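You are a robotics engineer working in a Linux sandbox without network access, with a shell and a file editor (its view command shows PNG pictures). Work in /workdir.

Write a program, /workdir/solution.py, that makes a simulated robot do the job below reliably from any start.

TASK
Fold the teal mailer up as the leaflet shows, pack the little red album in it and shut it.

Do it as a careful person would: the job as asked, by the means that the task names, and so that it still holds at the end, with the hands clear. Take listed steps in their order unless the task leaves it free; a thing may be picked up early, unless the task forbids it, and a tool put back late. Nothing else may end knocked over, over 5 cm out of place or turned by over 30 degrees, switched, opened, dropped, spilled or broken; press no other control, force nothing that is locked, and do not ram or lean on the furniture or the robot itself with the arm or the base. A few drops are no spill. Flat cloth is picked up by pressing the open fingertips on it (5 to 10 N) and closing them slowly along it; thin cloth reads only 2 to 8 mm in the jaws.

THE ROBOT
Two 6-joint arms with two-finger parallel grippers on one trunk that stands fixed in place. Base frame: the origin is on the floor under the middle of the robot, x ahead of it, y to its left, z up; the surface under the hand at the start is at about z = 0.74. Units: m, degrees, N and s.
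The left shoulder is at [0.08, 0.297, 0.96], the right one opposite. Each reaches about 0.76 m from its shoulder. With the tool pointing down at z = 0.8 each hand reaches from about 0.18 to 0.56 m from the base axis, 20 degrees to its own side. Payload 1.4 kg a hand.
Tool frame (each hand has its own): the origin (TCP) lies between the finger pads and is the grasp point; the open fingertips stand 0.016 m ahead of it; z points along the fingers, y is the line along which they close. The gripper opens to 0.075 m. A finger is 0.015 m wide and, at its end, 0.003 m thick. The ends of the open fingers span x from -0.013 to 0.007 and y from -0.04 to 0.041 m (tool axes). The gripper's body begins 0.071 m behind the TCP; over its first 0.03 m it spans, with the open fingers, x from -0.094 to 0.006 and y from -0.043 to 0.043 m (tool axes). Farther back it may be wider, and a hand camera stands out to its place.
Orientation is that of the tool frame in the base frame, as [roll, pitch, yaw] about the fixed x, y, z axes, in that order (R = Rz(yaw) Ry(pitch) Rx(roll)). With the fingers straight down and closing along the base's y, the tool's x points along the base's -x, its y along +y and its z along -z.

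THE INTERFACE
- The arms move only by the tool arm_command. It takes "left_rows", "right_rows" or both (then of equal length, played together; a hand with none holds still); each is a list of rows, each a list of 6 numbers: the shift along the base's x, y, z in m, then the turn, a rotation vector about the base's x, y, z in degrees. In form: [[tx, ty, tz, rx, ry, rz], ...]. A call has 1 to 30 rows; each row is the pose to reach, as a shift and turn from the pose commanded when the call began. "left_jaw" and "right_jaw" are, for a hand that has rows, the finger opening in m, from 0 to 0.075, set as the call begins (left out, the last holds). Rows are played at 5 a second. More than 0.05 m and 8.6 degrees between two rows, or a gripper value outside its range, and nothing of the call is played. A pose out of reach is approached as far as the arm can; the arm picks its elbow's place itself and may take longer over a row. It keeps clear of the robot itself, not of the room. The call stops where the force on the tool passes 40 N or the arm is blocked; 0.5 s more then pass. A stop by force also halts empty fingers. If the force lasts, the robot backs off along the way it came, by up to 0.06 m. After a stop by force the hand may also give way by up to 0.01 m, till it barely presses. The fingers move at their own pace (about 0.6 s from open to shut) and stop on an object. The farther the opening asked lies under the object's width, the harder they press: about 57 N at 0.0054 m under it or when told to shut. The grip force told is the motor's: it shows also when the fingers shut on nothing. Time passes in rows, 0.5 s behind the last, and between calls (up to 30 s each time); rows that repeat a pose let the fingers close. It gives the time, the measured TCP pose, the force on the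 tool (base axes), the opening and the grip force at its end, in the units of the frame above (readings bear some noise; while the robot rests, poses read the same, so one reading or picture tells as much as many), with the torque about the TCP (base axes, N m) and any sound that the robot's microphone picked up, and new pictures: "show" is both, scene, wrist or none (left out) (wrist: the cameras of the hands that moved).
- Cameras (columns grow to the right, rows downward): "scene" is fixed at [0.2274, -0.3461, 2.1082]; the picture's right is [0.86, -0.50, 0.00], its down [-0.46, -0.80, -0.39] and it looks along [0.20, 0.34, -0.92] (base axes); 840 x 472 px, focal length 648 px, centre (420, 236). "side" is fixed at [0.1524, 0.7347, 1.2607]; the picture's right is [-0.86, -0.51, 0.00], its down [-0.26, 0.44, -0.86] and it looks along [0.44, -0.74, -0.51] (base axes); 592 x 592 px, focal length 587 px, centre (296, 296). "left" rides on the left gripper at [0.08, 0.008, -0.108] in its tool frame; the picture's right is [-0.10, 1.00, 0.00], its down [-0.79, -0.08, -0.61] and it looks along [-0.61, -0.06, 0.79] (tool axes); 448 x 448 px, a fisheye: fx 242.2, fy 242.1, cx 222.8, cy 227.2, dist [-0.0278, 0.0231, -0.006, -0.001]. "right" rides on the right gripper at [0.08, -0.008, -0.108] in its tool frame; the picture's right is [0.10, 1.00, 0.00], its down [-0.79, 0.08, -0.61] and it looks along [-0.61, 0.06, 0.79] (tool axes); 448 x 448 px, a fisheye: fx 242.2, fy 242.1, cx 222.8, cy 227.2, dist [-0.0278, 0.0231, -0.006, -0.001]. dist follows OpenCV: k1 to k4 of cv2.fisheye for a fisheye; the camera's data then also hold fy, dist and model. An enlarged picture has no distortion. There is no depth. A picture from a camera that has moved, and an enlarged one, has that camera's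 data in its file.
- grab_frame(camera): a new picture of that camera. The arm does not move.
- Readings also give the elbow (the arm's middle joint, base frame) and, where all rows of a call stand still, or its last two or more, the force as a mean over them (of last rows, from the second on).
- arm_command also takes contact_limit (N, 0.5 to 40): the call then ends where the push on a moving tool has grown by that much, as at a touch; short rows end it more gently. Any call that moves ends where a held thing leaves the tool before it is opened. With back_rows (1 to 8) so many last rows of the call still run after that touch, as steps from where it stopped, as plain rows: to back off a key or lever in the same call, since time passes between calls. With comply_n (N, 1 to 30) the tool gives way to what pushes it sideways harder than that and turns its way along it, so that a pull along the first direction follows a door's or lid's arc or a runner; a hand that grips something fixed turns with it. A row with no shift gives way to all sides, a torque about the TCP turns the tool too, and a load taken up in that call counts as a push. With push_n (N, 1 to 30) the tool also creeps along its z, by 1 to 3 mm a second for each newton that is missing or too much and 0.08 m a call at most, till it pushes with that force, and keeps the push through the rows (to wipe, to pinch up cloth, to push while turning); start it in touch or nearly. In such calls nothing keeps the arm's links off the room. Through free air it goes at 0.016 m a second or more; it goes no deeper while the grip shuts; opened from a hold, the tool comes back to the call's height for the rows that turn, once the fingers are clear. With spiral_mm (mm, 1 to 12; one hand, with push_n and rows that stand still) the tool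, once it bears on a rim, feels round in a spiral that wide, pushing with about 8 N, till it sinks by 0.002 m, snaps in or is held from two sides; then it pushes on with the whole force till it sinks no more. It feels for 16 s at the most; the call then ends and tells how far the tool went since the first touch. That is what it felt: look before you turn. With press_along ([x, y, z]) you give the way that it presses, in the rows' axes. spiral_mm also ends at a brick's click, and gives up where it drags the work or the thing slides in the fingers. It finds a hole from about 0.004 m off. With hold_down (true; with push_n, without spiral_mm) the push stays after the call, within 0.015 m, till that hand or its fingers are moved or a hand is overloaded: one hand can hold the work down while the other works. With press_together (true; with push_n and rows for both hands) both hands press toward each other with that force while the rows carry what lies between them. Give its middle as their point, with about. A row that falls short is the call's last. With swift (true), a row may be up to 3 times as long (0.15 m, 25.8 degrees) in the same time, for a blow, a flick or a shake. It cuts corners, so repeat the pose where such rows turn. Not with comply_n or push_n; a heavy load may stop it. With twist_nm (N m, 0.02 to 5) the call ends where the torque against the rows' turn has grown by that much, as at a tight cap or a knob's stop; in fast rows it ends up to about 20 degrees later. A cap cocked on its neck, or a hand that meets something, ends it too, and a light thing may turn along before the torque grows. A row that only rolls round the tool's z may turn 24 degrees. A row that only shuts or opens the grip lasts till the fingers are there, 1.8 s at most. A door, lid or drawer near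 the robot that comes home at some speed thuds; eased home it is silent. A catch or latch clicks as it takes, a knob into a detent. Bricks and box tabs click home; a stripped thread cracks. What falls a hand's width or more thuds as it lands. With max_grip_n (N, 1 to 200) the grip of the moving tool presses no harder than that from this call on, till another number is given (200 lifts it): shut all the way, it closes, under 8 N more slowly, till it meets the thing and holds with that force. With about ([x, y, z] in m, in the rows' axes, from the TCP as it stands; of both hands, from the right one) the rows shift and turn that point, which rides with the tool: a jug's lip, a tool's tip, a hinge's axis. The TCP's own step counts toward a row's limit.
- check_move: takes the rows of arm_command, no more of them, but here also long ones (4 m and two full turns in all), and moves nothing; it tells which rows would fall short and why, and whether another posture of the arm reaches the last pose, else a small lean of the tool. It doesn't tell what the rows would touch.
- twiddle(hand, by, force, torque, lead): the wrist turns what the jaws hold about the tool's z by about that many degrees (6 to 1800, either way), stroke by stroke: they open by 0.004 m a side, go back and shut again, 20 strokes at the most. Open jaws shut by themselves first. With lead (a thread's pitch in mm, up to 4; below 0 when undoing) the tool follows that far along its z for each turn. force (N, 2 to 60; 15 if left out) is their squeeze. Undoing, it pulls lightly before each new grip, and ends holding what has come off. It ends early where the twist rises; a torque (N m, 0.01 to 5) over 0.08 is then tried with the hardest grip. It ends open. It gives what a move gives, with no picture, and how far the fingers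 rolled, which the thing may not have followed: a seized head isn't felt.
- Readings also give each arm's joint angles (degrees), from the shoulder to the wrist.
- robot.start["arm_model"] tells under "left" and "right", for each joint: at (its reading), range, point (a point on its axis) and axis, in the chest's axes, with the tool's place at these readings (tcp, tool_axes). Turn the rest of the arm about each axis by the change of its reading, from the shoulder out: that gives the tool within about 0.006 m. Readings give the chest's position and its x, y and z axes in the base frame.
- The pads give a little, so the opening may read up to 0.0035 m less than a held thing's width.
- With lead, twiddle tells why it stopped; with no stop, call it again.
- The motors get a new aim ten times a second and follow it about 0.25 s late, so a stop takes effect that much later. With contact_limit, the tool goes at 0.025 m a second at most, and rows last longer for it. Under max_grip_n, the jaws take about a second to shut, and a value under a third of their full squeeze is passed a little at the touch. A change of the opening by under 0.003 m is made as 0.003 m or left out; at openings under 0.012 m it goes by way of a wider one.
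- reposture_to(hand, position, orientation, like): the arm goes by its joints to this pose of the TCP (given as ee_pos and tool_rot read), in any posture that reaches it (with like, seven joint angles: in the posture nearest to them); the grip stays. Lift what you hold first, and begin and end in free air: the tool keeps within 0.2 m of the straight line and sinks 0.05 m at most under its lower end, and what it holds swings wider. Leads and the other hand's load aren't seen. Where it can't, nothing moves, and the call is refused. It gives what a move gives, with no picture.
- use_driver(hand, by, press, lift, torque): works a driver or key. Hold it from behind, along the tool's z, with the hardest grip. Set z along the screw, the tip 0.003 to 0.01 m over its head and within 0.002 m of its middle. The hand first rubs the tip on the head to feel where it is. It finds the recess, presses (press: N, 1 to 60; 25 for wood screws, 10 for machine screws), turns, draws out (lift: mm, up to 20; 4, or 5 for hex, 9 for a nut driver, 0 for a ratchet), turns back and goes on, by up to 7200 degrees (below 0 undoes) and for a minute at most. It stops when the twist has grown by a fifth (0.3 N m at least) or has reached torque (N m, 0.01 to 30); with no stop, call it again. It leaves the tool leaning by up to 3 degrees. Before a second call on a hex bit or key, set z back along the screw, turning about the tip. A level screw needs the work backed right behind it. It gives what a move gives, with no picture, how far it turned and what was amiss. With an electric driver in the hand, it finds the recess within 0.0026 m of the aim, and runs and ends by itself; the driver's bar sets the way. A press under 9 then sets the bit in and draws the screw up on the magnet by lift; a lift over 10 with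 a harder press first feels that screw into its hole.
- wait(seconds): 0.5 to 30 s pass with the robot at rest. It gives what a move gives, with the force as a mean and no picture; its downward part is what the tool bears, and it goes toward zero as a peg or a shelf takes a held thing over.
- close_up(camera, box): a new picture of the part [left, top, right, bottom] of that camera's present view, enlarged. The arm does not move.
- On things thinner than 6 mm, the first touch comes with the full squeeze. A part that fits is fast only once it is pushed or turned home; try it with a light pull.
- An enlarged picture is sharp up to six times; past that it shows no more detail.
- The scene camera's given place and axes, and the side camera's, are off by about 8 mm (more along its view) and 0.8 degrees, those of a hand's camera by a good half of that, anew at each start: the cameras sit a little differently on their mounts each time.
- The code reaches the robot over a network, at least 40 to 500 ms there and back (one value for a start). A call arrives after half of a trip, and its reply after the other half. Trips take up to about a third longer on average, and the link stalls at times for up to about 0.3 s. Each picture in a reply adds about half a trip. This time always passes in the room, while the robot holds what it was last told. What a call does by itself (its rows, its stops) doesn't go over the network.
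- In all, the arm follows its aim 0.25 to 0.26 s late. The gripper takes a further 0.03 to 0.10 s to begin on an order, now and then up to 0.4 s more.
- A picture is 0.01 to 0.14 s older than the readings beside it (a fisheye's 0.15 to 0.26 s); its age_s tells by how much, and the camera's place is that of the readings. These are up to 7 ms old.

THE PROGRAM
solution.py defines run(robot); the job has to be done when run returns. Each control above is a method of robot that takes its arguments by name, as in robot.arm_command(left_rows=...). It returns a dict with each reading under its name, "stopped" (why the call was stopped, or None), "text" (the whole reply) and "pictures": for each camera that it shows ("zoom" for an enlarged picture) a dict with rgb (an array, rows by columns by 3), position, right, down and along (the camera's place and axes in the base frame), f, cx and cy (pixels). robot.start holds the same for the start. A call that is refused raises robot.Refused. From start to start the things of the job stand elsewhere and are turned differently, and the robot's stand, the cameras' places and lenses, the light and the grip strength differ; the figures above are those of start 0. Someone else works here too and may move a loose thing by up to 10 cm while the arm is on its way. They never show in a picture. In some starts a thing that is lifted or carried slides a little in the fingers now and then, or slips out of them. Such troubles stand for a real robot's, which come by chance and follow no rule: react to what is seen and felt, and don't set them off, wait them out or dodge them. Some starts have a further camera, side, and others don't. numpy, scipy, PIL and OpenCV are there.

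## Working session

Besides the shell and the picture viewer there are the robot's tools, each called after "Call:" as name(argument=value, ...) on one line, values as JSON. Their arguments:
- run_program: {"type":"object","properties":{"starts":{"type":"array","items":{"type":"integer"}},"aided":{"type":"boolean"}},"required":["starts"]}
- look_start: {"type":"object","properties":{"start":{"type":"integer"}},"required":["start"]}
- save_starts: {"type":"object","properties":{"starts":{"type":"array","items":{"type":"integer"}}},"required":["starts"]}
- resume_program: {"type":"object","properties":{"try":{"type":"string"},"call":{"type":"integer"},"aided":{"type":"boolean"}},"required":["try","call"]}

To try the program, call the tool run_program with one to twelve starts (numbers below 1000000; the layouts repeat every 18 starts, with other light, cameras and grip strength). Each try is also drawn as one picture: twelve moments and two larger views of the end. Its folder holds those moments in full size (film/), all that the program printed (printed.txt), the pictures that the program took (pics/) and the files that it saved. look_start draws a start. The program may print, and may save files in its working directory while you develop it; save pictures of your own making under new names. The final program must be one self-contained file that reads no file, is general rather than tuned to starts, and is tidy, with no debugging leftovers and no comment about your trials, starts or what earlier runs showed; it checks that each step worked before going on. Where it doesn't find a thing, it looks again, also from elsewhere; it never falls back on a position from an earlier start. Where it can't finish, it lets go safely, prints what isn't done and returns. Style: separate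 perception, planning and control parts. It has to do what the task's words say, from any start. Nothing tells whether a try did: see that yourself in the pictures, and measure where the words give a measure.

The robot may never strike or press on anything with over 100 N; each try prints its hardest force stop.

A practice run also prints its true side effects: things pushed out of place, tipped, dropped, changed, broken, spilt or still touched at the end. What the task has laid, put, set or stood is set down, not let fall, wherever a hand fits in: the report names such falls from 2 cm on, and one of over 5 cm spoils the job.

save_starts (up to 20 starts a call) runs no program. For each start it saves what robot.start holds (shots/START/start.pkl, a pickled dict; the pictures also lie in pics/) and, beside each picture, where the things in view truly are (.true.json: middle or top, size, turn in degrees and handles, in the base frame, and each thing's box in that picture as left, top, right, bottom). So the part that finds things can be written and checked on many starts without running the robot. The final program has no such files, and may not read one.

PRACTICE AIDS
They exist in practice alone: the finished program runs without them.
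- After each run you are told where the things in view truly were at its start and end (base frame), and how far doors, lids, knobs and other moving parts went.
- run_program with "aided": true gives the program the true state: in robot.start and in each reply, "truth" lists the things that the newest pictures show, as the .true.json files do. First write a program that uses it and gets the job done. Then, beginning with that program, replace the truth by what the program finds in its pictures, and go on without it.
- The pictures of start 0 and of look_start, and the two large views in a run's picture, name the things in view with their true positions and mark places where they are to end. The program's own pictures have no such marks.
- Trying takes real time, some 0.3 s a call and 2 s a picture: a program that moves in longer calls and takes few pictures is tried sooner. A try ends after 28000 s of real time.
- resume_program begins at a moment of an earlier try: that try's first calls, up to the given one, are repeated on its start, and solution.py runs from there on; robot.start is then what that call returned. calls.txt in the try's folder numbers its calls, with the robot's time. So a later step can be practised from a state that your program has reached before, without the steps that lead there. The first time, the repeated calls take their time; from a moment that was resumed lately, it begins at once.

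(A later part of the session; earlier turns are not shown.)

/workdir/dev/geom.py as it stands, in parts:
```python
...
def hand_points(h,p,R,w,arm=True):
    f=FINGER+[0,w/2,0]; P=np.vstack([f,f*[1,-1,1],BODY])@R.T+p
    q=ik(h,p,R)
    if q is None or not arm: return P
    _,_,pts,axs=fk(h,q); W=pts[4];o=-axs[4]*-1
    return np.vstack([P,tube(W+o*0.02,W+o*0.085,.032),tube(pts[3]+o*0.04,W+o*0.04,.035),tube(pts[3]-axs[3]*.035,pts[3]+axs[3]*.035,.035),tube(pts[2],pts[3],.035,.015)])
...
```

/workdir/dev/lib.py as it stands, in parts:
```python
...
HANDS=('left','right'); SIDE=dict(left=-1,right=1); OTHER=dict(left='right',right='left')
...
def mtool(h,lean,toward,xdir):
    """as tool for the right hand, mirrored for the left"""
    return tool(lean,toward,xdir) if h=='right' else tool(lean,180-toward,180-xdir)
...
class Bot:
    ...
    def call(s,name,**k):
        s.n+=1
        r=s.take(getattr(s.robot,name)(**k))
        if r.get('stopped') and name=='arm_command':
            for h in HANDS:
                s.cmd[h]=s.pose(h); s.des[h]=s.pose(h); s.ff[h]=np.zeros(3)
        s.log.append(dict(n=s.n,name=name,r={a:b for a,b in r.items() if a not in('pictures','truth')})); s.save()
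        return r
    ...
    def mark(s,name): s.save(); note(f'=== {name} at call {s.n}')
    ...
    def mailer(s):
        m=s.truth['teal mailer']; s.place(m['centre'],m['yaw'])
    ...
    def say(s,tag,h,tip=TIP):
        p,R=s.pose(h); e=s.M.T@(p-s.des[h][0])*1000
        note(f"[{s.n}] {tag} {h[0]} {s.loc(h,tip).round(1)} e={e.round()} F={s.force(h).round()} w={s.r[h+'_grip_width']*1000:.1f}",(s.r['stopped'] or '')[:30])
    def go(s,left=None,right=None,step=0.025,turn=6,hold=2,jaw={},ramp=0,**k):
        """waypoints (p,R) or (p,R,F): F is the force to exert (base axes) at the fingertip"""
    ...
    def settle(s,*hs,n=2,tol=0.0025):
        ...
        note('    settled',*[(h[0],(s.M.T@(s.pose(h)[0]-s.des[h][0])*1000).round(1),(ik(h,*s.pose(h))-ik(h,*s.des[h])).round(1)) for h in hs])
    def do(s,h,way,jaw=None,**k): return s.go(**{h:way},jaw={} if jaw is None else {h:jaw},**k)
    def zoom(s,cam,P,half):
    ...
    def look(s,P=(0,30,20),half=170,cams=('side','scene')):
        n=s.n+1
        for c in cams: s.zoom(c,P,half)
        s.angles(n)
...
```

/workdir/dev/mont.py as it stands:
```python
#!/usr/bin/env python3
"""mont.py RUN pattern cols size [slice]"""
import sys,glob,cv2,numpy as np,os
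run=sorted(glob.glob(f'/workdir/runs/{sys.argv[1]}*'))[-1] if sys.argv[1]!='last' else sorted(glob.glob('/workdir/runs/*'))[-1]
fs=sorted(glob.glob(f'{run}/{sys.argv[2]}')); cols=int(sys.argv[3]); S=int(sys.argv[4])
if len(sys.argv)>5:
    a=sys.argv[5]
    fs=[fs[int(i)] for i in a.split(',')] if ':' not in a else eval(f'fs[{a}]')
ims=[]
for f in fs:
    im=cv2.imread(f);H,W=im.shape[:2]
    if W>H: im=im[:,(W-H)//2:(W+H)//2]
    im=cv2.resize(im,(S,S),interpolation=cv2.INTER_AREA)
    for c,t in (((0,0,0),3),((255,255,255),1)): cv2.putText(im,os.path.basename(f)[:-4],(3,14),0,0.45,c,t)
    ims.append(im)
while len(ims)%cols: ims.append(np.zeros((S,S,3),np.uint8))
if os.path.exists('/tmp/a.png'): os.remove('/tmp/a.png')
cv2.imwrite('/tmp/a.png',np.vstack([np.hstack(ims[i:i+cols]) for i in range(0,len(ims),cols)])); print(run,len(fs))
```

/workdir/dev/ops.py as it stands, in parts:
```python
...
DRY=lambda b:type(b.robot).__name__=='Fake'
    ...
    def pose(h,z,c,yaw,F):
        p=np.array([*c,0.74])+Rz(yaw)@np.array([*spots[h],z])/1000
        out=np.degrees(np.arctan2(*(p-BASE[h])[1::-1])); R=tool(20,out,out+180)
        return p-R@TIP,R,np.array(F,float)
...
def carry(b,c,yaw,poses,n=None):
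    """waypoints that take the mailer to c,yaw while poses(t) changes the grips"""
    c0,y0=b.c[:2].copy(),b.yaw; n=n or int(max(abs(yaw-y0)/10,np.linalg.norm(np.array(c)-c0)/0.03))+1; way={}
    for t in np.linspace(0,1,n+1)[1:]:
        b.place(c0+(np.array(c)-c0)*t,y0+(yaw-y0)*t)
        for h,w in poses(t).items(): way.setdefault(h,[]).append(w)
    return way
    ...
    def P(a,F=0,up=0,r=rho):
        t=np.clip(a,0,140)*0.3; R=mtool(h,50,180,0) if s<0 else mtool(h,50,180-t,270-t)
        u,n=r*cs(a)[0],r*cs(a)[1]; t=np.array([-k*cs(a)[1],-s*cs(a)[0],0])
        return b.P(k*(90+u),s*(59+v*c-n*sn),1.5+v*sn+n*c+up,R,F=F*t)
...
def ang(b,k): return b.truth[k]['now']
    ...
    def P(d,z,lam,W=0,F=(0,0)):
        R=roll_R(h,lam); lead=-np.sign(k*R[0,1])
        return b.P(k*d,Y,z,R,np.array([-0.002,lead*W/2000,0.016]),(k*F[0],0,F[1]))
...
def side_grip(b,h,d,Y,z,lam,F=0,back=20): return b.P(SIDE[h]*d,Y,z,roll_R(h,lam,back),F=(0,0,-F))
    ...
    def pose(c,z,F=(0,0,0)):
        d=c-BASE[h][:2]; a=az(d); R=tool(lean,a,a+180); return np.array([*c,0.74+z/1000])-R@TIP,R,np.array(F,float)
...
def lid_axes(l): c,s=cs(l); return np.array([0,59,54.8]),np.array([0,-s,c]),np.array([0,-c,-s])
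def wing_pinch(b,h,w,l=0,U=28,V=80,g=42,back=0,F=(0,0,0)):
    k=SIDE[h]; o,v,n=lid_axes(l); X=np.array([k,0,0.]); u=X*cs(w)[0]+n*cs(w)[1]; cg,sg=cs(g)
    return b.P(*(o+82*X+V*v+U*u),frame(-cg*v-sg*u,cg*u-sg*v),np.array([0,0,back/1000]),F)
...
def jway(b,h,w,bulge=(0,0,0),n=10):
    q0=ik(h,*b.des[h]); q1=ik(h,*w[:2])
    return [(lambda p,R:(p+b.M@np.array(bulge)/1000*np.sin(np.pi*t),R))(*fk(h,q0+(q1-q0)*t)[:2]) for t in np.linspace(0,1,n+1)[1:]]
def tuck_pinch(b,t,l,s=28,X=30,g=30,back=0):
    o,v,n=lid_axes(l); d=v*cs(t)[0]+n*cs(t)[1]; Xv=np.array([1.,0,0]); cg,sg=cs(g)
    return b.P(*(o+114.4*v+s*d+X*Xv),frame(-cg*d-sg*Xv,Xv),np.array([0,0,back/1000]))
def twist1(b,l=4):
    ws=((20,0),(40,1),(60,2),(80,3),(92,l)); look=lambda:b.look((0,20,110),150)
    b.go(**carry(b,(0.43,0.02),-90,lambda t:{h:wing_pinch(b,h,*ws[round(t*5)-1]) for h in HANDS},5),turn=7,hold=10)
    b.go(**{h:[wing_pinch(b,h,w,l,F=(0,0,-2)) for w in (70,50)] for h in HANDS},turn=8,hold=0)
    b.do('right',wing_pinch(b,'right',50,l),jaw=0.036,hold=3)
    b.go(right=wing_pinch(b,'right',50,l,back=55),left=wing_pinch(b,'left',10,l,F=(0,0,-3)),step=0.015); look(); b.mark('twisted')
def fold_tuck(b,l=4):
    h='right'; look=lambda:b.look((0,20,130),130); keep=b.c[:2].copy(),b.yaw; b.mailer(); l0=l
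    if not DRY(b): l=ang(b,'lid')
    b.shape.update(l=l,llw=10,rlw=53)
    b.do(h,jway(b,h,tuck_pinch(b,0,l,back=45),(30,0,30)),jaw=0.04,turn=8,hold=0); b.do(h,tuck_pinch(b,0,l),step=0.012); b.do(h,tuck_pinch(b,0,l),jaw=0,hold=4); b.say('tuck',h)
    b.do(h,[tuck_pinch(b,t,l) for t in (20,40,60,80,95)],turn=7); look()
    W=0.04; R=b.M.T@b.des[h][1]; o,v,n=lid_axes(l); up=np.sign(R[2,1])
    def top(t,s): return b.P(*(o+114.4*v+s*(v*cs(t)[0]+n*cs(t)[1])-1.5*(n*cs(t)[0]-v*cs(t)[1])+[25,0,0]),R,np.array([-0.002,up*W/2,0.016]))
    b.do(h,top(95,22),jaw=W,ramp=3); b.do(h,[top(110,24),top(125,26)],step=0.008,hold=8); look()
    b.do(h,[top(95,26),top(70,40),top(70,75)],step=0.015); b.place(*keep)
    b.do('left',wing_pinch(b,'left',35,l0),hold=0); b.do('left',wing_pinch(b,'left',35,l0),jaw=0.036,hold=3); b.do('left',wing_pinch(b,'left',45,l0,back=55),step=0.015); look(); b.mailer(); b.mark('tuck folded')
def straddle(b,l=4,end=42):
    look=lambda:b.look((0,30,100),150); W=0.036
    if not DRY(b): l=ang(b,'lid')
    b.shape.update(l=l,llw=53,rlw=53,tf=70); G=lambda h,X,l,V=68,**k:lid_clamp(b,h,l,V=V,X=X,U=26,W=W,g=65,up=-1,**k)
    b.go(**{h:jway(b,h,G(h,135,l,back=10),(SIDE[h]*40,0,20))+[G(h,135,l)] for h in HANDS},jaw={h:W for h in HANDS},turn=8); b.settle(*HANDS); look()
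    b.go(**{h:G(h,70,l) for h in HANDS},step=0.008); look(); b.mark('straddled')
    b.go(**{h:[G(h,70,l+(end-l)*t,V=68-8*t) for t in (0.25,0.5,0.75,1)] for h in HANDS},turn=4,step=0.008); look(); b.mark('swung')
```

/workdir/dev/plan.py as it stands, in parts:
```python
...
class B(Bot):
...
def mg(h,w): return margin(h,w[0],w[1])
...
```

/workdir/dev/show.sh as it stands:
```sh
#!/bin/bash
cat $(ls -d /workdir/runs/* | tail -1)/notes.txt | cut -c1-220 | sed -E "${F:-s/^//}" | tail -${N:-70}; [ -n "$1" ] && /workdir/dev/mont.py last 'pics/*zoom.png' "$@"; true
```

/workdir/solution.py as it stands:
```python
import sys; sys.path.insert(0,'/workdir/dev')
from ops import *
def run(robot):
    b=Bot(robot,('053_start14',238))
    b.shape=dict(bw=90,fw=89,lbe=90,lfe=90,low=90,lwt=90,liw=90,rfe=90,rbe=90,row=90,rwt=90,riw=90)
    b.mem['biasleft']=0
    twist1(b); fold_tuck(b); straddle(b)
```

```bash
cd /workdir; cat > dev/t.py <<'E'
from plan import *
for c,yaw in (((0.43,0.02),-90),((0.45,0.02),-90),((0.45,0.05),-90),((0.45,0.05),-100),((0.45,0.05),-80),((0.47,0.05),-90)):
    b=B(c,yaw); print(c,yaw,'L',[round(mg('left',wing_pinch(b,'left',w,4,back=k))) for w,k in ((10,0),(45,55),(0,70))],{g:[round(mg('right',tuck_pinch(b,t,4,g=g,back=k))) for t,k in ((0,45),(0,0),(40,0),(70,0),(80,0),(90,0))] for g in (20,35,50)})
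E
python3 dev/t.py
```

```text
(0.43, 0.02) -90 L [51, 52, 30] {20: [-4, 10, 59, 36, 14, -6], 35: [25, 33, 55, 27, 8, -10], 50: [42, 46, 51, 21, 4, -11]}
(0.45, 0.02) -90 L [51, 56, 27] {20: [-99, -99, 57, 37, 16, -4], 35: [19, 24, 54, 29, 10, -7], 50: [38, 41, 52, 23, 7, -8]}
(0.45, 0.05) -90 L [49, 55, 23] {20: [-99, -99, 60, 41, 20, 1], 35: [11, 15, 56, 31, 13, -3], 50: [37, 37, 54, 25, 10, -4]}
(0.45, 0.05) -100 L [38, 59, 4] {20: [-99, -99, 65, 46, 24, 3], 35: [28, 29, 63, 34, 15, -1], 50: [51, 50, 57, 24, 10, -4]}
(0.45, 0.05) -80 L [53, 48, 38] {20: [-99, -99, 51, 37, 17, -1], 35: [-99, -99, 48, 31, 13, -3], 50: [12, 18, 46, 28, 12, -3]}
(0.47, 0.05) -90 L [49, 60, 20] {20: [-99, -99, 58, 41, 22, 3], 35: [-99, -4, 55, 33, 16, 0], 50: [27, 28, 53, 27, 12, -1]}
```

```bash
cd /workdir; python3 - <<'E'
s=open('dev/ops.py').read()
s=s.replace("def tuck_pinch(b,t,l,s=28,X=30,g=30,back=0)","def tuck_pinch(b,t,l,s=32,X=30,g=35,back=0)").replace("for t in (20,40,60,80,95)],turn=7); look()\n    W=0.04;","for t in (20,40,55,70)],turn=7); look()\n    W=0.045;")
s=s.replace("b.do(h,top(95,22),jaw=W,ramp=3); b.do(h,[top(110,24),top(125,26)],step=0.008,hold=8); look()","b.do(h,top(70,28),jaw=W,ramp=3); b.do(h,[top(90,30),top(110,30),top(125,30)],step=0.008,hold=8); look()").replace("[top(95,26),top(70,40),top(70,75)]","[top(95,30),top(65,38),top(60,70)]")
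open('dev/ops.py','w').write(s)
E
dev/dry.py 14
```

```text
call 239: {'l:l': 5, 'l:tf': 1, 'l:llw': 1}
call 245: {'l:llw': 7}
call 246: {'l:llw': 7}
call 247: {'l:llw': 7, 'r:tf': 4}
call 248: {'l:llw': 7, 'r:tf': 4}
call 251: {'l:llw': 7}
call 252: {'l:llw': 7}
call 255: {'l:llw': 7}
call 256: {'l:llw': 7}
call 261: {'r:tf': 2, 'r:rlw': 6}
call 264: {'l:llw': 2, 'r:rlw': 2}
call 267: {'l:llw': 0, 'r:rlw': 1}
dry ok 269 calls
```

```bash
cd /workdir; sed -i 's/(SIDE\[h\]\*40,0,20))+\[G(h,135,l)\]/(SIDE[h]*60,-15,30))+[G(h,135,l)]/' dev/ops.py; dev/dry.py 14 | tail -4
```

```text
call 256: {'l:llw': 7}
call 264: {'l:llw': 2, 'r:rlw': 2}
call 267: {'l:llw': 0, 'r:rlw': 1}
dry ok 269 calls
```

Call:
resume_program(try="053_start14", call=238, aided=true)

```text
start 14: the program crashed; ended at 623 s after 22 calls; force stops 0; side effects: none; picture: runs/059_start14/film.png
truly, at the start (base frame, m): teal mailer middle [0.43, 0.047, 0.741], turned -79.0 degrees; little red album middle [0.632, -0.148, 0.751], turned -163.0 degrees; teal mailer inside top [0.434, 0.048, 0.743], turned -79.0 degrees; teal mailer left front ear middle [0.326, 0.145, 0.741], turned to -0.0 degrees (shut 90.0, open 0.0); teal mailer front wall middle [0.347, 0.031, 0.741], turned to 0.0 degrees (shut 90.0, open 0.0); teal mailer left outer wall middle [0.408, 0.165, 0.741], turned to -0.0 degrees (shut 90.0, open 0.0); teal mailer left wall top middle [0.402, 0.194, 0.741], turned to 0.0 degrees (shut 90.0, open 0.0); teal mailer left inner wall middle [0.397, 0.223, 0.741], turned to 0.0 degrees (shut 90.0, open 0.0); teal mailer right front ear middle [0.369, -0.083, 0.741], turned to -0.0 degrees (shut 90.0, open 0.0); teal mailer left back ear middle [0.491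, 0.177, 0.741], turned to 0.0 degrees (shut 90.0, open 0.0); teal mailer back wall middle [0.515, 0.063, 0.741], turned to -0.0 degrees (shut 90.0, open 0.0); teal mailer right outer wall middle [0.453, -0.071, 0.741], turned to -0.0 degrees (shut 90.0, open 0.0); teal mailer right wall top middle [0.458, -0.1, 0.741], turned to 0.0 degrees (shut 90.0, open 0.0); teal mailer right back ear middle [0.535, -0.051, 0.741], turned to 0.0 degrees (shut 90.0, open 0.0); teal mailer right inner wall middle [0.464, -0.129, 0.741], turned to 0.0 degrees (shut 90.0, open 0.0); teal mailer left lid wing middle [0.579, 0.178, 0.741], turned to 0.0 degrees (shut 90.0, open 0.0)
truly, at the end (base frame, m): teal mailer middle [0.406, 0.044, 0.741], turned -113.0 degrees; little red album middle [0.399, 0.058, 0.754], turned -18.0 degrees; teal mailer inside top [0.41, 0.042, 0.743], turned -113.0 degrees; teal mailer tuck flap middle [0.444, 0.028, 0.928], turned to 34.1 degrees (shut 90.0, open 0.0); teal mailer left lid wing middle [0.481, 0.114, 0.853], turned to 52.4 degrees (shut 90.0, open 0.0); teal mailer right lid wing middle [0.408, -0.061, 0.853], turned to 45.6 degrees (shut 90.0, open 0.0); teal mailer lid middle [0.458, 0.022, 0.852], turned to 1.2 degrees (shut 90.0, open 0.0); teal mailer left wall top middle [0.442, 0.127, 0.794], turned to 90.8 degrees (shut 90.0, open 0.0); teal mailer right wall top middle [0.371, -0.039, 0.795], turned to 86.0 degrees (shut 90.0, open 0.0); teal mailer left outer wall middle [0.443, 0.13, 0.768], turned to 89.5 degrees (shut 90.0, open 0.0); teal mailer left inner wall middle [0.44, 0.123, 0.768], turned to 88.4 degrees (shut 90.0, open 0.0); teal mailer left front ear middle [0.411, 0.14, 0.767], turned to 89.5 degrees (shut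 90.0, open 0.0); teal mailer right inner wall middle [0.372, -0.036, 0.769], turned to 93.2 degrees (shut 90.0, open 0.0); teal mailer right outer wall middle [0.37, -0.042, 0.768], turned to 89.5 degrees (shut 90.0, open 0.0); teal mailer right back ear middle [0.401, -0.052, 0.766], turned to 89.5 degrees (shut 90.0, open 0.0); teal mailer front wall middle [0.352, 0.067, 0.768], turned to 89.4 degrees (shut 90.0, open 0.0)
truly, parts that move: teal mailer left front ear turns from 90 (shut) to 0 (open) degrees: -0 at the start, -0 to 89.5 on the way, 89.5 at the end; teal mailer front wall turns from 90 (shut) to 0 (open) degrees: 0 at the start, 0 to 89.4 on the way, 89.4 at the end; teal mailer left outer wall turns from 90 (shut) to 0 (open) degrees: -0 at the start, -0 to 89.5 on the way, 89.5 at the end; teal mailer left wall top turns from 90 (shut) to 0 (open) degrees: 0 at the start, 0 to 90.9 on the way, 90.8 at the end; teal mailer left inner wall turns from 90 (shut) to 0 (open) degrees: 0 at the start, 0 to 88.4 on the way, 88.4 at the end; teal mailer right front ear turns from 90 (shut) to 0 (open) degrees: -0 at the start, -0 to -0 on the way, -0 at the end; teal mailer left back ear turns from 90 (shut) to 0 (open) degrees: 0 at the start, 0 to 0 on the way, 0 at the end; teal mailer back wall turns from 90 (shut) to 0 (open) degrees: -0 at the start, -0 to 90.8 on the way, 90.6 at the end
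Traceback (most recent call last):
  File "solution.py", line 7, in run
    twist1(b); fold_tuck(b); straddle(b)
                             ~~~~~~~~^^^
  File "/workdir/dev/ops.py", line 263, in straddle
    b.go(**{h:jway(b,h,G(h,135,l,back=10),(SIDE[h]*60,-15,30))+[G(h,135,l)] for h in HANDS},jaw={h:W for h in HANDS},turn=8); b.settle(*HANDS); look()
              ~~~~^^^^^^^^^^^^^^^^^^^^^^^^^^^^^^^^^^^^^^^^^^^^
  File "/workdir/dev/ops.py", line 238, in jway
    return [(lambda p,R:(p+b.M@np.array(bulge)/1000*np.sin(np.pi*t),R))(*fk(h,q0+(q1-q0)*t)[:2]) for t in np.linspace(0,1,n+1)[1:]]
                                                                                  ~~^~~
TypeError: unsupported operand type(s) for -: 'NoneType' and 'float'
```

```bash
cd /workdir; F='s/ (l|r)(be|fe|iw|ow|wt)=[0-9]+//g;s/array//g' dev/show.sh 7 224 1:
```

```text
       bw=90 fw=89 llw=27 l=3 rlw=46 [-11.  -9.   2.] -14 0
=== twisted at call 244
[247] tuck r [ 22.7  50.8 186.3] e=[ 3. -1. -3.] F=[ 0. -0.  3.] w=2.1 
       bw=90 fw=89 llw=26 l=4 rlw=46 tf=69 [ 3. -3.  2.] -1 0
       bw=90 fw=89 llw=31 l=3 rlw=46 tf=63 [ -3. -10.   2.] -6 0
       bw=91 fw=89 llw=52 rlw=46 tf=34 [-24. -24.   1.] -23 0
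=== tuck folded at call 260
/workdir/runs/059_start14 8
```

View /tmp/a.png

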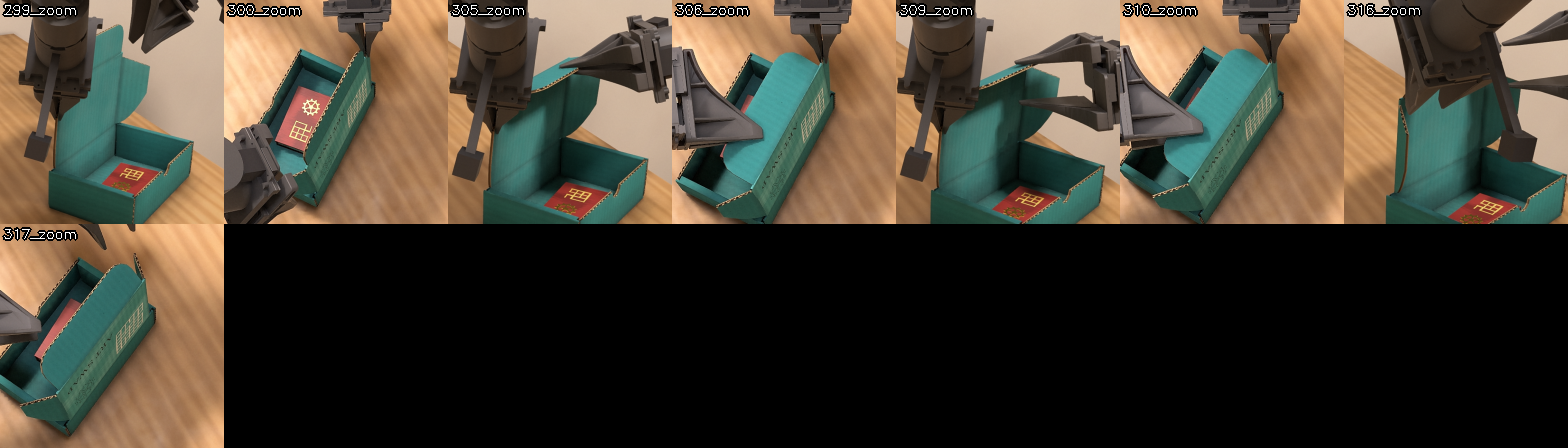

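```bash
cd /workdir; python3 - <<'E'
s=open('dev/ops.py').read()
i=s.index("def twist1(b,l=4):"); j=s.index("def straddle(b")
s=s[:i]+'''def twist1(b,l=4):
    ws=((20,0),(40,1),(60,2),(80,3),(94,l)); look=lambda:b.look((0,20,110),150)
    b.go(**carry(b,(0.43,0.02),-90,lambda t:{h:wing_pinch(b,h,*ws[round(t*5)-1]) for h in HANDS},5),turn=7,hold=15)
    b.go(**{h:[wing_pinch(b,h,w,l,F=(0,0,-2)) for w in (75,55)] for h in HANDS},turn=8,hold=0)
    b.go(**{h:wing_pinch(b,h,55,l) for h in HANDS},jaw={h:0.036 for h in HANDS},hold=3)
    b.go(**{h:wing_pinch(b,h,55,l,back=60) for h in HANDS},step=0.015); look(); b.mailer(); b.mark('twisted')
def fold_tuck(b,l=4):
    h='right'; look=lambda:b.look((0,40,110),150)
    if not DRY(b): l=ang(b,'lid')
    b.shape.update(l=l,llw=53,rlw=53); G=lambda z,F=0:side_grip(b,'left',90,-25,z,-2,F,back=35)
    b.go(right=jway(b,h,tuck_pinch(b,0,l,back=45),(30,0,30)),left=jway(b,'left',G(75),(-20,-30,0)),jaw=dict(right=0.04,left=0.04),turn=8,hold=0)
    b.go(right=tuck_pinch(b,0,l),left=G(30),step=0.012); b.go(jaw=dict(left=0,right=0),hold=4); b.do('left',G(30,6)); b.say('tuck',h); b.say('wall','left')
    b.do(h,[tuck_pinch(b,t,a) for t,a in ((20,0),(40,-4),(60,-10),(80,-20),(100,-31),(115,-42))],turn=7,hold=15); b.say('tuck',h); look()
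    b.do(h,[tuck_pinch(b,t,a) for t,a in ((95,-25),(75,-8),(65,5))],turn=7,hold=0); b.go(jaw=dict(right=0.04),hold=3); b.do(h,tuck_pinch(b,65,5,back=50),step=0.015); look()
    b.do('left',G(30),jaw=0.04,hold=3); b.do('left',G(75),step=0.015); look(); b.mailer(); b.mark('tuck folded')
'''+s[j:]
open('dev/ops.py','w').write(s)
E
dev/dry.py 14
```

```text
call 239: {'l:l': 5, 'l:tf': 1, 'l:llw': 1}
call 246: {'l:fw': 7}
call 247: {'l:low': 5, 'l:lwt': 5, 'l:liw': 5, 'r:tf': 4}
call 248: {'l:low': 5, 'l:lwt': 5, 'l:liw': 5, 'r:tf': 4}
call 249: hands 4 {'l:low': 5, 'l:lwt': 5, 'l:liw': 5, 'r:tf': 1, 'r:l': 1, 'r:rlw': 5}
call 252: hands 4 {'l:low': 5, 'l:lwt': 5, 'l:liw': 5, 'r:l': 1, 'r:tf': 1}
call 253: hands 8 {'l:low': 5, 'l:lwt': 5, 'l:liw': 5}
call 254: {'l:low': 5, 'l:lwt': 5, 'l:liw': 5}
call 257: {'l:fw': 7}
call 261: {'l:tf': 3}
call 264: {'l:llw': 2, 'r:rlw': 2}
call 267: {'l:llw': 0, 'r:rlw': 1}
dry ok 269 calls
```

```bash
cd /workdir; sed -i 's/def tuck_pinch(b,t,l,s=32,X=30,g=35,back=0)/def tuck_pinch(b,t,l,s=32,X=50,g=38,back=0)/' dev/ops.py; dev/dry.py 14 | grep -E "plat|joint|hands|FAIL"
```

```text
(no output)
```

Call:
resume_program(try="053_start14", call=238, aided=true)

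```text
start 14: the program ran to its end; ended at 641 s after 33 calls; force stops 0; side effects: swap box lid is still touched; swap box right dust is still touched; picture: runs/060_start14/film.png
truly, at the start (base frame, m): teal mailer middle [0.43, 0.047, 0.741], turned -79.0 degrees; little red album middle [0.632, -0.148, 0.751], turned -163.0 degrees; teal mailer inside top [0.434, 0.048, 0.743], turned -79.0 degrees; teal mailer left front ear middle [0.326, 0.145, 0.741], turned to -0.0 degrees (shut 90.0, open 0.0); teal mailer front wall middle [0.347, 0.031, 0.741], turned to 0.0 degrees (shut 90.0, open 0.0); teal mailer left outer wall middle [0.408, 0.165, 0.741], turned to -0.0 degrees (shut 90.0, open 0.0); teal mailer left wall top middle [0.402, 0.194, 0.741], turned to 0.0 degrees (shut 90.0, open 0.0); teal mailer left inner wall middle [0.397, 0.223, 0.741], turned to 0.0 degrees (shut 90.0, open 0.0); teal mailer right front ear middle [0.369, -0.083, 0.741], turned to -0.0 degrees (shut 90.0, open 0.0); teal mailer left back ear middle [0.491, 0.177, 0.741], turned to 0.0 degrees (shut 90.0, open 0.0); teal mailer back wall middle [0.515, 0.063, 0.741], turned to -0.0 degrees (shut 90.0, open 0.0); teal mailer right outer wall middle [0.453, -0.071, 0.741], turned to -0.0 degrees (shut 90.0, open 0.0); teal mailer right wall top middle [0.458, -0.1, 0.741], turned to 0.0 degrees (shut 90.0, open 0.0); teal mailer right back ear middle [0.535, -0.051, 0.741], turned to 0.0 degrees (shut 90.0, open 0.0); teal mailer right inner wall middle [0.464, -0.129, 0.741], turned to 0.0 degrees (shut 90.0, open 0.0); teal mailer left lid wing middle [0.579, 0.178, 0.741], turned to 0.0 degrees (shut 90.0, open 0.0)
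truly, at the end (base frame, m): teal mailer middle [0.401, 0.002, 0.741], turned -88.0 degrees; little red album middle [0.388, 0.012, 0.754], turned 7.0 degrees; teal mailer inside top [0.405, 0.002, 0.743], turned -88.0 degrees; teal mailer left lid wing middle [0.42, 0.095, 0.844], turned to 55.2 degrees (shut 90.0, open 0.0); teal mailer right lid wing middle [0.43, -0.095, 0.846], turned to 35.0 degrees (shut 90.0, open 0.0); teal mailer lid middle [0.438, 0.003, 0.848], turned to 19.0 degrees (shut 90.0, open 0.0); teal mailer right wall top middle [0.403, -0.089, 0.795], turned to 86.0 degrees (shut 90.0, open 0.0); teal mailer left wall top middle [0.398, 0.092, 0.794], turned to 90.9 degrees (shut 90.0, open 0.0); teal mailer right back ear middle [0.436, -0.087, 0.766], turned to 89.5 degrees (shut 90.0, open 0.0); teal mailer tuck flap middle [0.396, 0.001, 0.907], turned to 56.3 degrees (shut 90.0, open 0.0); teal mailer right inner wall middle [0.403, -0.085, 0.769], turned to 93.2 degrees (shut 90.0, open 0.0); teal mailer right outer wall middle [0.403, -0.092, 0.768], turned to 89.5 degrees (shut 90.0, open 0.0); teal mailer left outer wall middle [0.398, 0.095, 0.768], turned to 89.5 degrees (shut 90.0, open 0.0); teal mailer left inner wall middle [0.398, 0.088, 0.768], turned to 88.3 degrees (shut 90.0, open 0.0); teal mailer back wall middle [0.459, 0.003, 0.768], turned to 91.5 degrees (shut 90.0, open 0.0); teal mailer front wall middle [0.341, 0.0, 0.768], turned to 89.4 degrees (shut 90.0, open 0.0)
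truly, parts that move: teal mailer left front ear turns from 90 (shut) to 0 (open) degrees: -0 at the start, -0 to 89.5 on the way, 89.5 at the end; teal mailer front wall turns from 90 (shut) to 0 (open) degrees: 0 at the start, 0 to 89.5 on the way, 89.4 at the end; teal mailer left outer wall turns from 90 (shut) to 0 (open) degrees: -0 at the start, -0 to 90 on the way, 89.5 at the end; teal mailer left wall top turns from 90 (shut) to 0 (open) degrees: 0 at the start, 0 to 92.4 on the way, 90.9 at the end; teal mailer left inner wall turns from 90 (shut) to 0 (open) degrees: 0 at the start, 0 to 88.4 on the way, 88.3 at the end; teal mailer right front ear turns from 90 (shut) to 0 (open) degrees: -0 at the start, -0 to 89.5 on the way, 89.5 at the end; teal mailer left back ear turns from 90 (shut) to 0 (open) degrees: 0 at the start, 0 to 89.6 on the way, 89.5 at the end; teal mailer back wall turns from 90 (shut) to 0 (open) degrees: -0 at the start, -0 to 91.5 on the way, 91.5 at the end
```

```bash
cd /workdir; F='s/ (l|r)(be|fe|iw|ow|wt)=[0-9]+//g;s/array//g' dev/show.sh 7 224 1:
```

```text
       bw=91 fw=89 llw=55 rlw=48 [-1.  1.  1.] -5 0
=== twisted at call 244
[248] tuck r [ 39.9  57.  190.4] e=[ 1. -0.  0.] F=[ 1. -1.  2.] w=2.3 
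[248] wall l [-89.4 -19.7  33.8] e=[1. 5. 4.] F=[-0.  1.  7.] w=9.0 
[249] tuck r [ 34.1 112.1 149.1] e=[-5. -3.  3.] F=[ 4. -3.  3.] w=2.1 
       bw=86 fw=89 llw=55 l=-26 rlw=48 tf=106 [2. 4. 2.] 3 0
       bw=91 fw=90 llw=55 rlw=48 tf=58 [1. 5. 2.] 3 0
       bw=91 fw=89 llw=55 rlw=48 tf=56 [1. 5. 1.] 3 0
=== tuck folded at call 260
    settle ('l', ([ 3.9, 10.8,  9. ]), ([-0.1,  4.2, -8.4,  7.4, -2. ,  1.4]), ([-1, -1,  1, -1, -1, -1])) ('r', ([ 4.7,  0.5, -3.7]), ([-0.2,  0.2, -0.4,  1.2, -1.7, -0.5]), ([ 1,  1,  1, -
    settle ('l', ([ 2.7,  9. , 10.2]), ([-0. ,  2. , -5.1,  3.8, -1.5, -0.2]), ([-1, -1,  1, -1,  1, -1])) ('r', ([-1.6, -0.9,  1.7]), ([ 0.1,  0. , -0.3,  0.6,  0.4,  0. ]), ([ 1, -1,  1, -
    settled ('l', ([1.8, 9. , 8.6]), ([-0.1,  2. , -5.1,  3.7, -0.8, -0.2])) ('r', ([-1.6, -0.4, -0.8]), ([ 0.1, -0.1,  0.6, -1.2,  0.3,  0.5]))
       bw=91 fw=89 llw=55 rlw=48 tf=56 [0. 0. 1.] 0 0
       bw=91 llw=55 rlw=47 tf=56 [16. -8.  1.] 7 0
=== straddled at call 268
       bw=92 fw=89 llw=55 l=19 rlw=35 tf=56 [ 19. -34.   1.] 4 0
=== swung at call 271
/workdir/runs/060_start14 14
```

View /tmp/a.png

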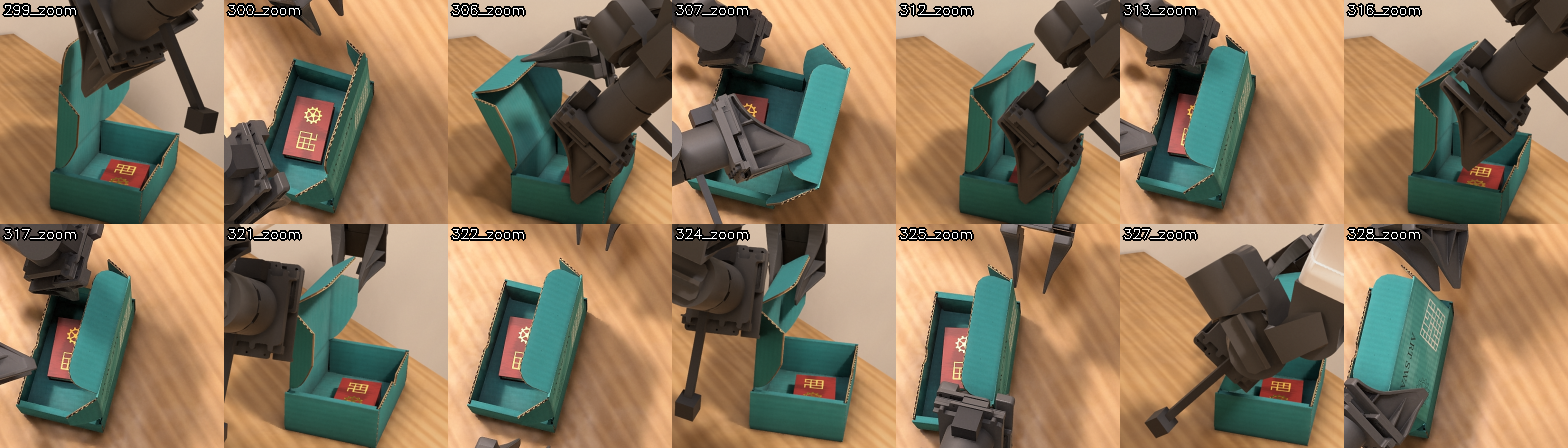

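```bash
cd /workdir; cat > dev/t.py <<'E'
from plan import *
sh=dict(bw=90,fw=89,lbe=90,lfe=90,low=90,lwt=90,liw=90,rfe=90,rbe=90,row=90,rwt=90,riw=90)
b=B((0.43,0.0),-90)
for g in (50,60,70,80):
  for U,V in ((32,65),(34,80)):
    out=[]
    for w in (0,120,140,153):
        W=wing_pinch(b,'right',w,0,U,V,g); P=hand_points('right',W[0],W[1],0.003,arm=False); L=(P-W[0])@W[1]; Q=(P-b.c)@b.M*1000
        m=(np.abs(Q[:,0])<80)&(Q[:,2]<215)
        out.append((round(59-1.5-Q[m,1].max()) if m.any() else 99, round(Q[:,2].min())))
    print(g,U,V,out)
for h in HANDS:
  for c,yaw in (((0.43,0.0),-90),((0.43,-0.05*SIDE[h]),-90),((0.40,-0.05*SIDE[h]),-90),((0.43,-0.05*SIDE[h]),-90+15*SIDE[h]),((0.43,-0.05*SIDE[h]),-90+30*SIDE[h]),((0.40,0),-90+30*SIDE[h])):
    b=B(c,yaw); print(h,c,yaw,{g:[round(mg(h,wing_pinch(b,h,w,l,32,68,g))) for w,l in ((0,0),(45,0),(90,-5),(120,-10),(153,-10))] for g in (55,65,75)})
E
python3 dev/t.py
```

```text
50 32 65 [(99, 106), (5, 106), (-8, 106), (-19, 106)]
50 34 80 [(99, 121), (11, 121), (-2, 121), (-12, 121)]
60 32 65 [(99, 85), (9, 85), (3, 85), (-12, 85)]
60 34 80 [(99, 100), (10, 100), (6, 100), (-7, 100)]
70 32 65 [(99, 62), (9, 62), (5, 62), (-6, 62)]
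70 34 80 [(99, 77), (11, 77), (6, 77), (-3, 77)]
80 32 65 [(99, 41), (9, 41), (5, 41), (0, 41)]
80 34 80 [(99, 56), (11, 56), (6, 56), (2, 56)]
left (0.43, 0.0) -90 {55: [34, 47, 57, 44, -99], 65: [24, 39, 48, 34, -99], 75: [14, 27, 41, 25, -99]}
left (0.43, 0.05) -90 {55: [33, 44, 50, 45, -14], 65: [23, 36, 40, 36, -99], 75: [13, 28, 33, 27, -99]}
left (0.4, 0.05) -90 {55: [33, 37, 44, 44, -5], 65: [23, 29, 35, 35, -14], 75: [13, 23, 27, 25, -29]}
left (0.43, 0.05) -105 {55: [3, 49, 52, 52, 14], 65: [-10, 42, 43, 45, 15], 75: [-99, 35, 35, 39, 15]}
left (0.43, 0.05) -120 {55: [-99, 40, 58, 62, 38], 65: [-99, 31, 48, 58, 29], 75: [-99, 23, 38, 52, 20]}
left (0.4, 0) -120 {55: [-99, 44, 57, 57, 25], 65: [-99, 36, 47, 51, 27], 75: [-99, 29, 37, 46, 18]}
right (0.43, 0.0) -90 {55: [34, 47, 57, 44, -99], 65: [24, 39, 48, 34, -99], 75: [14, 27, 41, 25, -99]}
right (0.43, -0.05) -90 {55: [33, 44, 50, 45, -14], 65: [23, 36, 40, 36, -99], 75: [13, 28, 33, 27, -99]}
right (0.4, -0.05) -90 {55: [33, 37, 44, 44, -5], 65: [23, 29, 35, 35, -14], 75: [13, 23, 27, 25, -29]}
right (0.43, -0.05) -75 {55: [3, 49, 52, 52, 14], 65: [-10, 42, 43, 45, 15], 75: [-99, 35, 35, 39, 15]}
right (0.43, -0.05) -60 {55: [-99, 40, 58, 62, 38], 65: [-99, 31, 48, 58, 29], 75: [-99, 23, 38, 52, 20]}
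right (0.4, 0) -60 {55: [-99, 44, 57, 57, 25], 65: [-99, 36, 47, 51, 27], 75: [-99, 29, 37, 46, 18]}
```

```bash
cd /workdir; python3 - <<'E'
s=open('dev/lib.py').read()
s=s.replace("    def do(s,h,way","""    def resync(s,h):
        p,R=s.pose(h); s.cmd[h]=(p,R); s.des[h]=(p,R); s.mem['bias'+h]=0; s.ff[h]=np.zeros(3)
        s.call('reposture_to',hand=h,position=[float(x) for x in p],orientation=[float(x) for x in Rot.from_matrix(R).as_euler('xyz',degrees=True)]); s.say('resync',h)
    def do(s,h,way""")
open('dev/lib.py','w').write(s)
s=open('dev/ops.py').read()
i=s.index("def straddle(b")
s=s[:i]+'''def paddle(b,h,l,X,U=27,V=80,F=0,down=0,up=0):
    k=SIDE[h]; o,v,n=lid_axes(l); return b.P(*(o+V*v+U*n+[k*X,0,up]),mtool(h,58,180,270),F=(-k*F,0,-down))
def paddles(b,l=0,end=62):
    look=lambda:b.look((0,30,100),150); both=lambda f:{h:f(h) for h in HANDS}
    b.shape.update(l=l,llw=53,rlw=53,tf=56)
    b.go(**both(lambda h:jway(b,h,paddle(b,h,l,135,24,up=10),(SIDE[h]*40,-15,20))+[paddle(b,h,l,125,24)]),jaw=both(lambda h:0),turn=8); b.settle(*HANDS); look()
    b.go(**both(lambda h:[paddle(b,h,l,100,24),paddle(b,h,l,88,27,F=2),paddle(b,h,l,78,28,F=3.3)]),step=0.008); [b.say('squeezed',h) for h in HANDS]; look(); b.mark('paddles')
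    b.go(**both(lambda h:[paddle(b,h,a,78,28,F=3.3,down=2) for a in (8,16,24,32)]),step=0.008); look()
    b.go(**both(lambda h:[paddle(b,h,a,80,28,F=3,down=1.5) for a in np.linspace(32,end,4)[1:]]),step=0.008,hold=12); [b.say('swung',h) for h in HANDS]; look()
    b.go(**both(lambda h:[paddle(b,h,end-8,82,28,F=2),paddle(b,h,end-15,92,28),paddle(b,h,end-15,130,28,up=15)]),step=0.01); look(); b.mailer(); b.mark('wings in')
'''
open('dev/ops.py','w').write(s)
E
cat > solution.py <<'E'
import sys; sys.path.insert(0,'/workdir/dev')
from ops import *
def run(robot):
    b=Bot(robot,('060_start14',260))
    for h in HANDS: b.resync(h)
    paddles(b)
E
dev/dry.py 14
```

```text
call 263: {'l:tf': 4}
call 269: {'l:llw': 1, 'r:rlw': 1}
call 272: {'l:llw': 2, 'r:rlw': 2}
call 275: {'l:llw': 5, 'r:rlw': 5}
dry ok 277 calls
```

Call:
resume_program(try="060_start14", call=260, aided=true)

```text
start 14: the program ran to its end; ended at 649 s after 18 calls; force stops 0; side effects: none; picture: runs/061_start14/film.png
truly, at the start (base frame, m): teal mailer middle [0.43, 0.047, 0.741], turned -79.0 degrees; little red album middle [0.632, -0.148, 0.751], turned -163.0 degrees; teal mailer inside top [0.434, 0.048, 0.743], turned -79.0 degrees; teal mailer left front ear middle [0.326, 0.145, 0.741], turned to -0.0 degrees (shut 90.0, open 0.0); teal mailer front wall middle [0.347, 0.031, 0.741], turned to 0.0 degrees (shut 90.0, open 0.0); teal mailer left outer wall middle [0.408, 0.165, 0.741], turned to -0.0 degrees (shut 90.0, open 0.0); teal mailer left wall top middle [0.402, 0.194, 0.741], turned to 0.0 degrees (shut 90.0, open 0.0); teal mailer left inner wall middle [0.397, 0.223, 0.741], turned to 0.0 degrees (shut 90.0, open 0.0); teal mailer right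 front ear middle [0.369, -0.083, 0.741], turned to -0.0 degrees (shut 90.0, open 0.0); teal mailer left back ear middle [0.491, 0.177, 0.741], turned to 0.0 degrees (shut 90.0, open 0.0); teal mailer back wall middle [0.515, 0.063, 0.741], turned to -0.0 degrees (shut 90.0, open 0.0); teal mailer right outer wall middle [0.453, -0.071, 0.741], turned to -0.0 degrees (shut 90.0, open 0.0); teal mailer right wall top middle [0.458, -0.1, 0.741], turned to 0.0 degrees (shut 90.0, open 0.0); teal mailer right back ear middle [0.535, -0.051, 0.741], turned to 0.0 degrees (shut 90.0, open 0.0); teal mailer right inner wall middle [0.464, -0.129, 0.741], turned to 0.0 degrees (shut 90.0, open 0.0); teal mailer left lid wing middle [0.579, 0.178, 0.741], turned to 0.0 degrees (shut 90.0, open 0.0)
truly, at the end (base frame, m): teal mailer middle [0.35, 0.0, 0.741], turned -111.0 degrees; little red album middle [0.339, 0.017, 0.754], turned -18.0 degrees; teal mailer inside top [0.354, -0.001, 0.743], turned -111.0 degrees; teal mailer right lid wing middle [0.354, -0.103, 0.853], turned to 48.2 degrees (shut 90.0, open 0.0); teal mailer left lid wing middle [0.42, 0.073, 0.853], turned to 55.1 degrees (shut 90.0, open 0.0); teal mailer lid middle [0.402, -0.019, 0.852], turned to 2.0 degrees (shut 90.0, open 0.0); teal mailer right back ear middle [0.348, -0.095, 0.766], turned to 89.5 degrees (shut 90.0, open 0.0); teal mailer left wall top middle [0.382, 0.085, 0.794], turned to 90.9 degrees (shut 90.0, open 0.0); teal mailer right wall top middle [0.318, -0.084, 0.795], turned to 86.0 degrees (shut 90.0, open 0.0); teal mailer left outer wall middle [0.383, 0.088, 0.768], turned to 89.5 degrees (shut 90.0, open 0.0); teal mailer right inner wall middle [0.319, -0.08, 0.769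], turned to 93.2 degrees (shut 90.0, open 0.0); teal mailer right outer wall middle [0.316, -0.087, 0.768], turned to 89.5 degrees (shut 90.0, open 0.0); teal mailer left inner wall middle [0.381, 0.081, 0.768], turned to 88.4 degrees (shut 90.0, open 0.0); teal mailer back wall middle [0.405, -0.021, 0.768], turned to 90.8 degrees (shut 90.0, open 0.0); teal mailer tuck flap middle [0.381, -0.011, 0.921], turned to 56.3 degrees (shut 90.0, open 0.0); teal mailer left front ear middle [0.351, 0.097, 0.767], turned to 89.5 degrees (shut 90.0, open 0.0)
truly, parts that move: teal mailer left front ear turns from 90 (shut) to 0 (open) degrees: -0 at the start, -0 to 89.5 on the way, 89.5 at the end; teal mailer front wall turns from 90 (shut) to 0 (open) degrees: 0 at the start, 0 to 89.5 on the way, 89.4 at the end; teal mailer left outer wall turns from 90 (shut) to 0 (open) degrees: -0 at the start, -0 to 90 on the way, 89.5 at the end; teal mailer left wall top turns from 90 (shut) to 0 (open) degrees: 0 at the start, 0 to 92.4 on the way, 90.9 at the end; teal mailer left inner wall turns from 90 (shut) to 0 (open) degrees: 0 at the start, 0 to 88.4 on the way, 88.4 at the end; teal mailer right front ear turns from 90 (shut) to 0 (open) degrees: -0 at the start, -0 to -0 on the way, -0 at the end; teal mailer left back ear turns from 90 (shut) to 0 (open) degrees: 0 at the start, 0 to 0 on the way, 0 at the end; teal mailer back wall turns from 90 (shut) to 0 (open) degrees: -0 at the start, -0 to 91.5 on the way, 90.8 at the end
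```

```bash
cd /workdir; F='s/ (l|r)(be|fe|iw|ow|wt)=[0-9]+//g;s/array//g' dev/show.sh 5 260 1:
```

```text
[261] resync l [-85.9 -11.4  84.7] e=[-0.  0.  0.] F=[ 0. -0. -0.] w=39.8 
[262] resync r [ 69.4 -16.3 192.5] e=[ 0.  0. -0.] F=[1. 0. 0.] w=40.0 
    settle ('l', ([-1.1, -2.3, -3.9]), ([0. , 0.2, 0.4, 0.2, 0.5, 0.2]), ([-1,  1,  1, -1, -1, -1])) ('r', ([ 3.9,  0.9, -5.3]), ([-0.2,  0.5, -0.4,  0.7, -1.3, -0.5]), ([ 1,  1,  1, -1, -1,
    settle ('l', ([-0.6,  1.6,  0.1]), ([ 0. ,  0.2, -0.5,  0.1,  0.2,  0.2]), ([-1, -1, -1, -1, -1, -1])) ('r', ([-1.5, -0.6, -0.6]), ([ 0.1,  0.1,  0.2, -0.4,  0.2,  0.5]), ([ 1, -1,  1, -
       bw=91 fw=89 llw=55 rlw=43 tf=56 [0. 0. 1.] 0 0
[267] squeezed l [-70.3  28.8 136.1] e=[ 8. -2.  1.] F=[-1.  4. -1.] w=0.0 
[267] squeezed r [ 68.   23.2 140.5] e=[-10.  -7.   5.] F=[0. 3. 0.] w=0.0 
       bw=91 fw=89 llw=56 l=2 rlw=48 tf=56 [  7. -42.   1.] -5 0
=== paddles at call 269
       bw=91 fw=89 llw=57 l=2 rlw=48 tf=56 [ 20. -70.   1.] -14 0
[273] swung l [-74.2 -30.9  64.9] e=[ 6. -6. -3.] F=[-1. -1.  1.] w=0.0 
[273] swung r [ 75.1 -29.7  68.5] e=[-5. -5.  1.] F=[1. 1. 1.] w=0.0 
       bw=91 fw=89 llw=55 l=2 rlw=48 tf=56 [ 23. -85.   1.] -19 0
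       bw=91 fw=89 llw=55 l=2 rlw=48 tf=56 [ 23. -85.   1.] -19 0
=== wings in at call 278
/workdir/runs/061_start14 10
```

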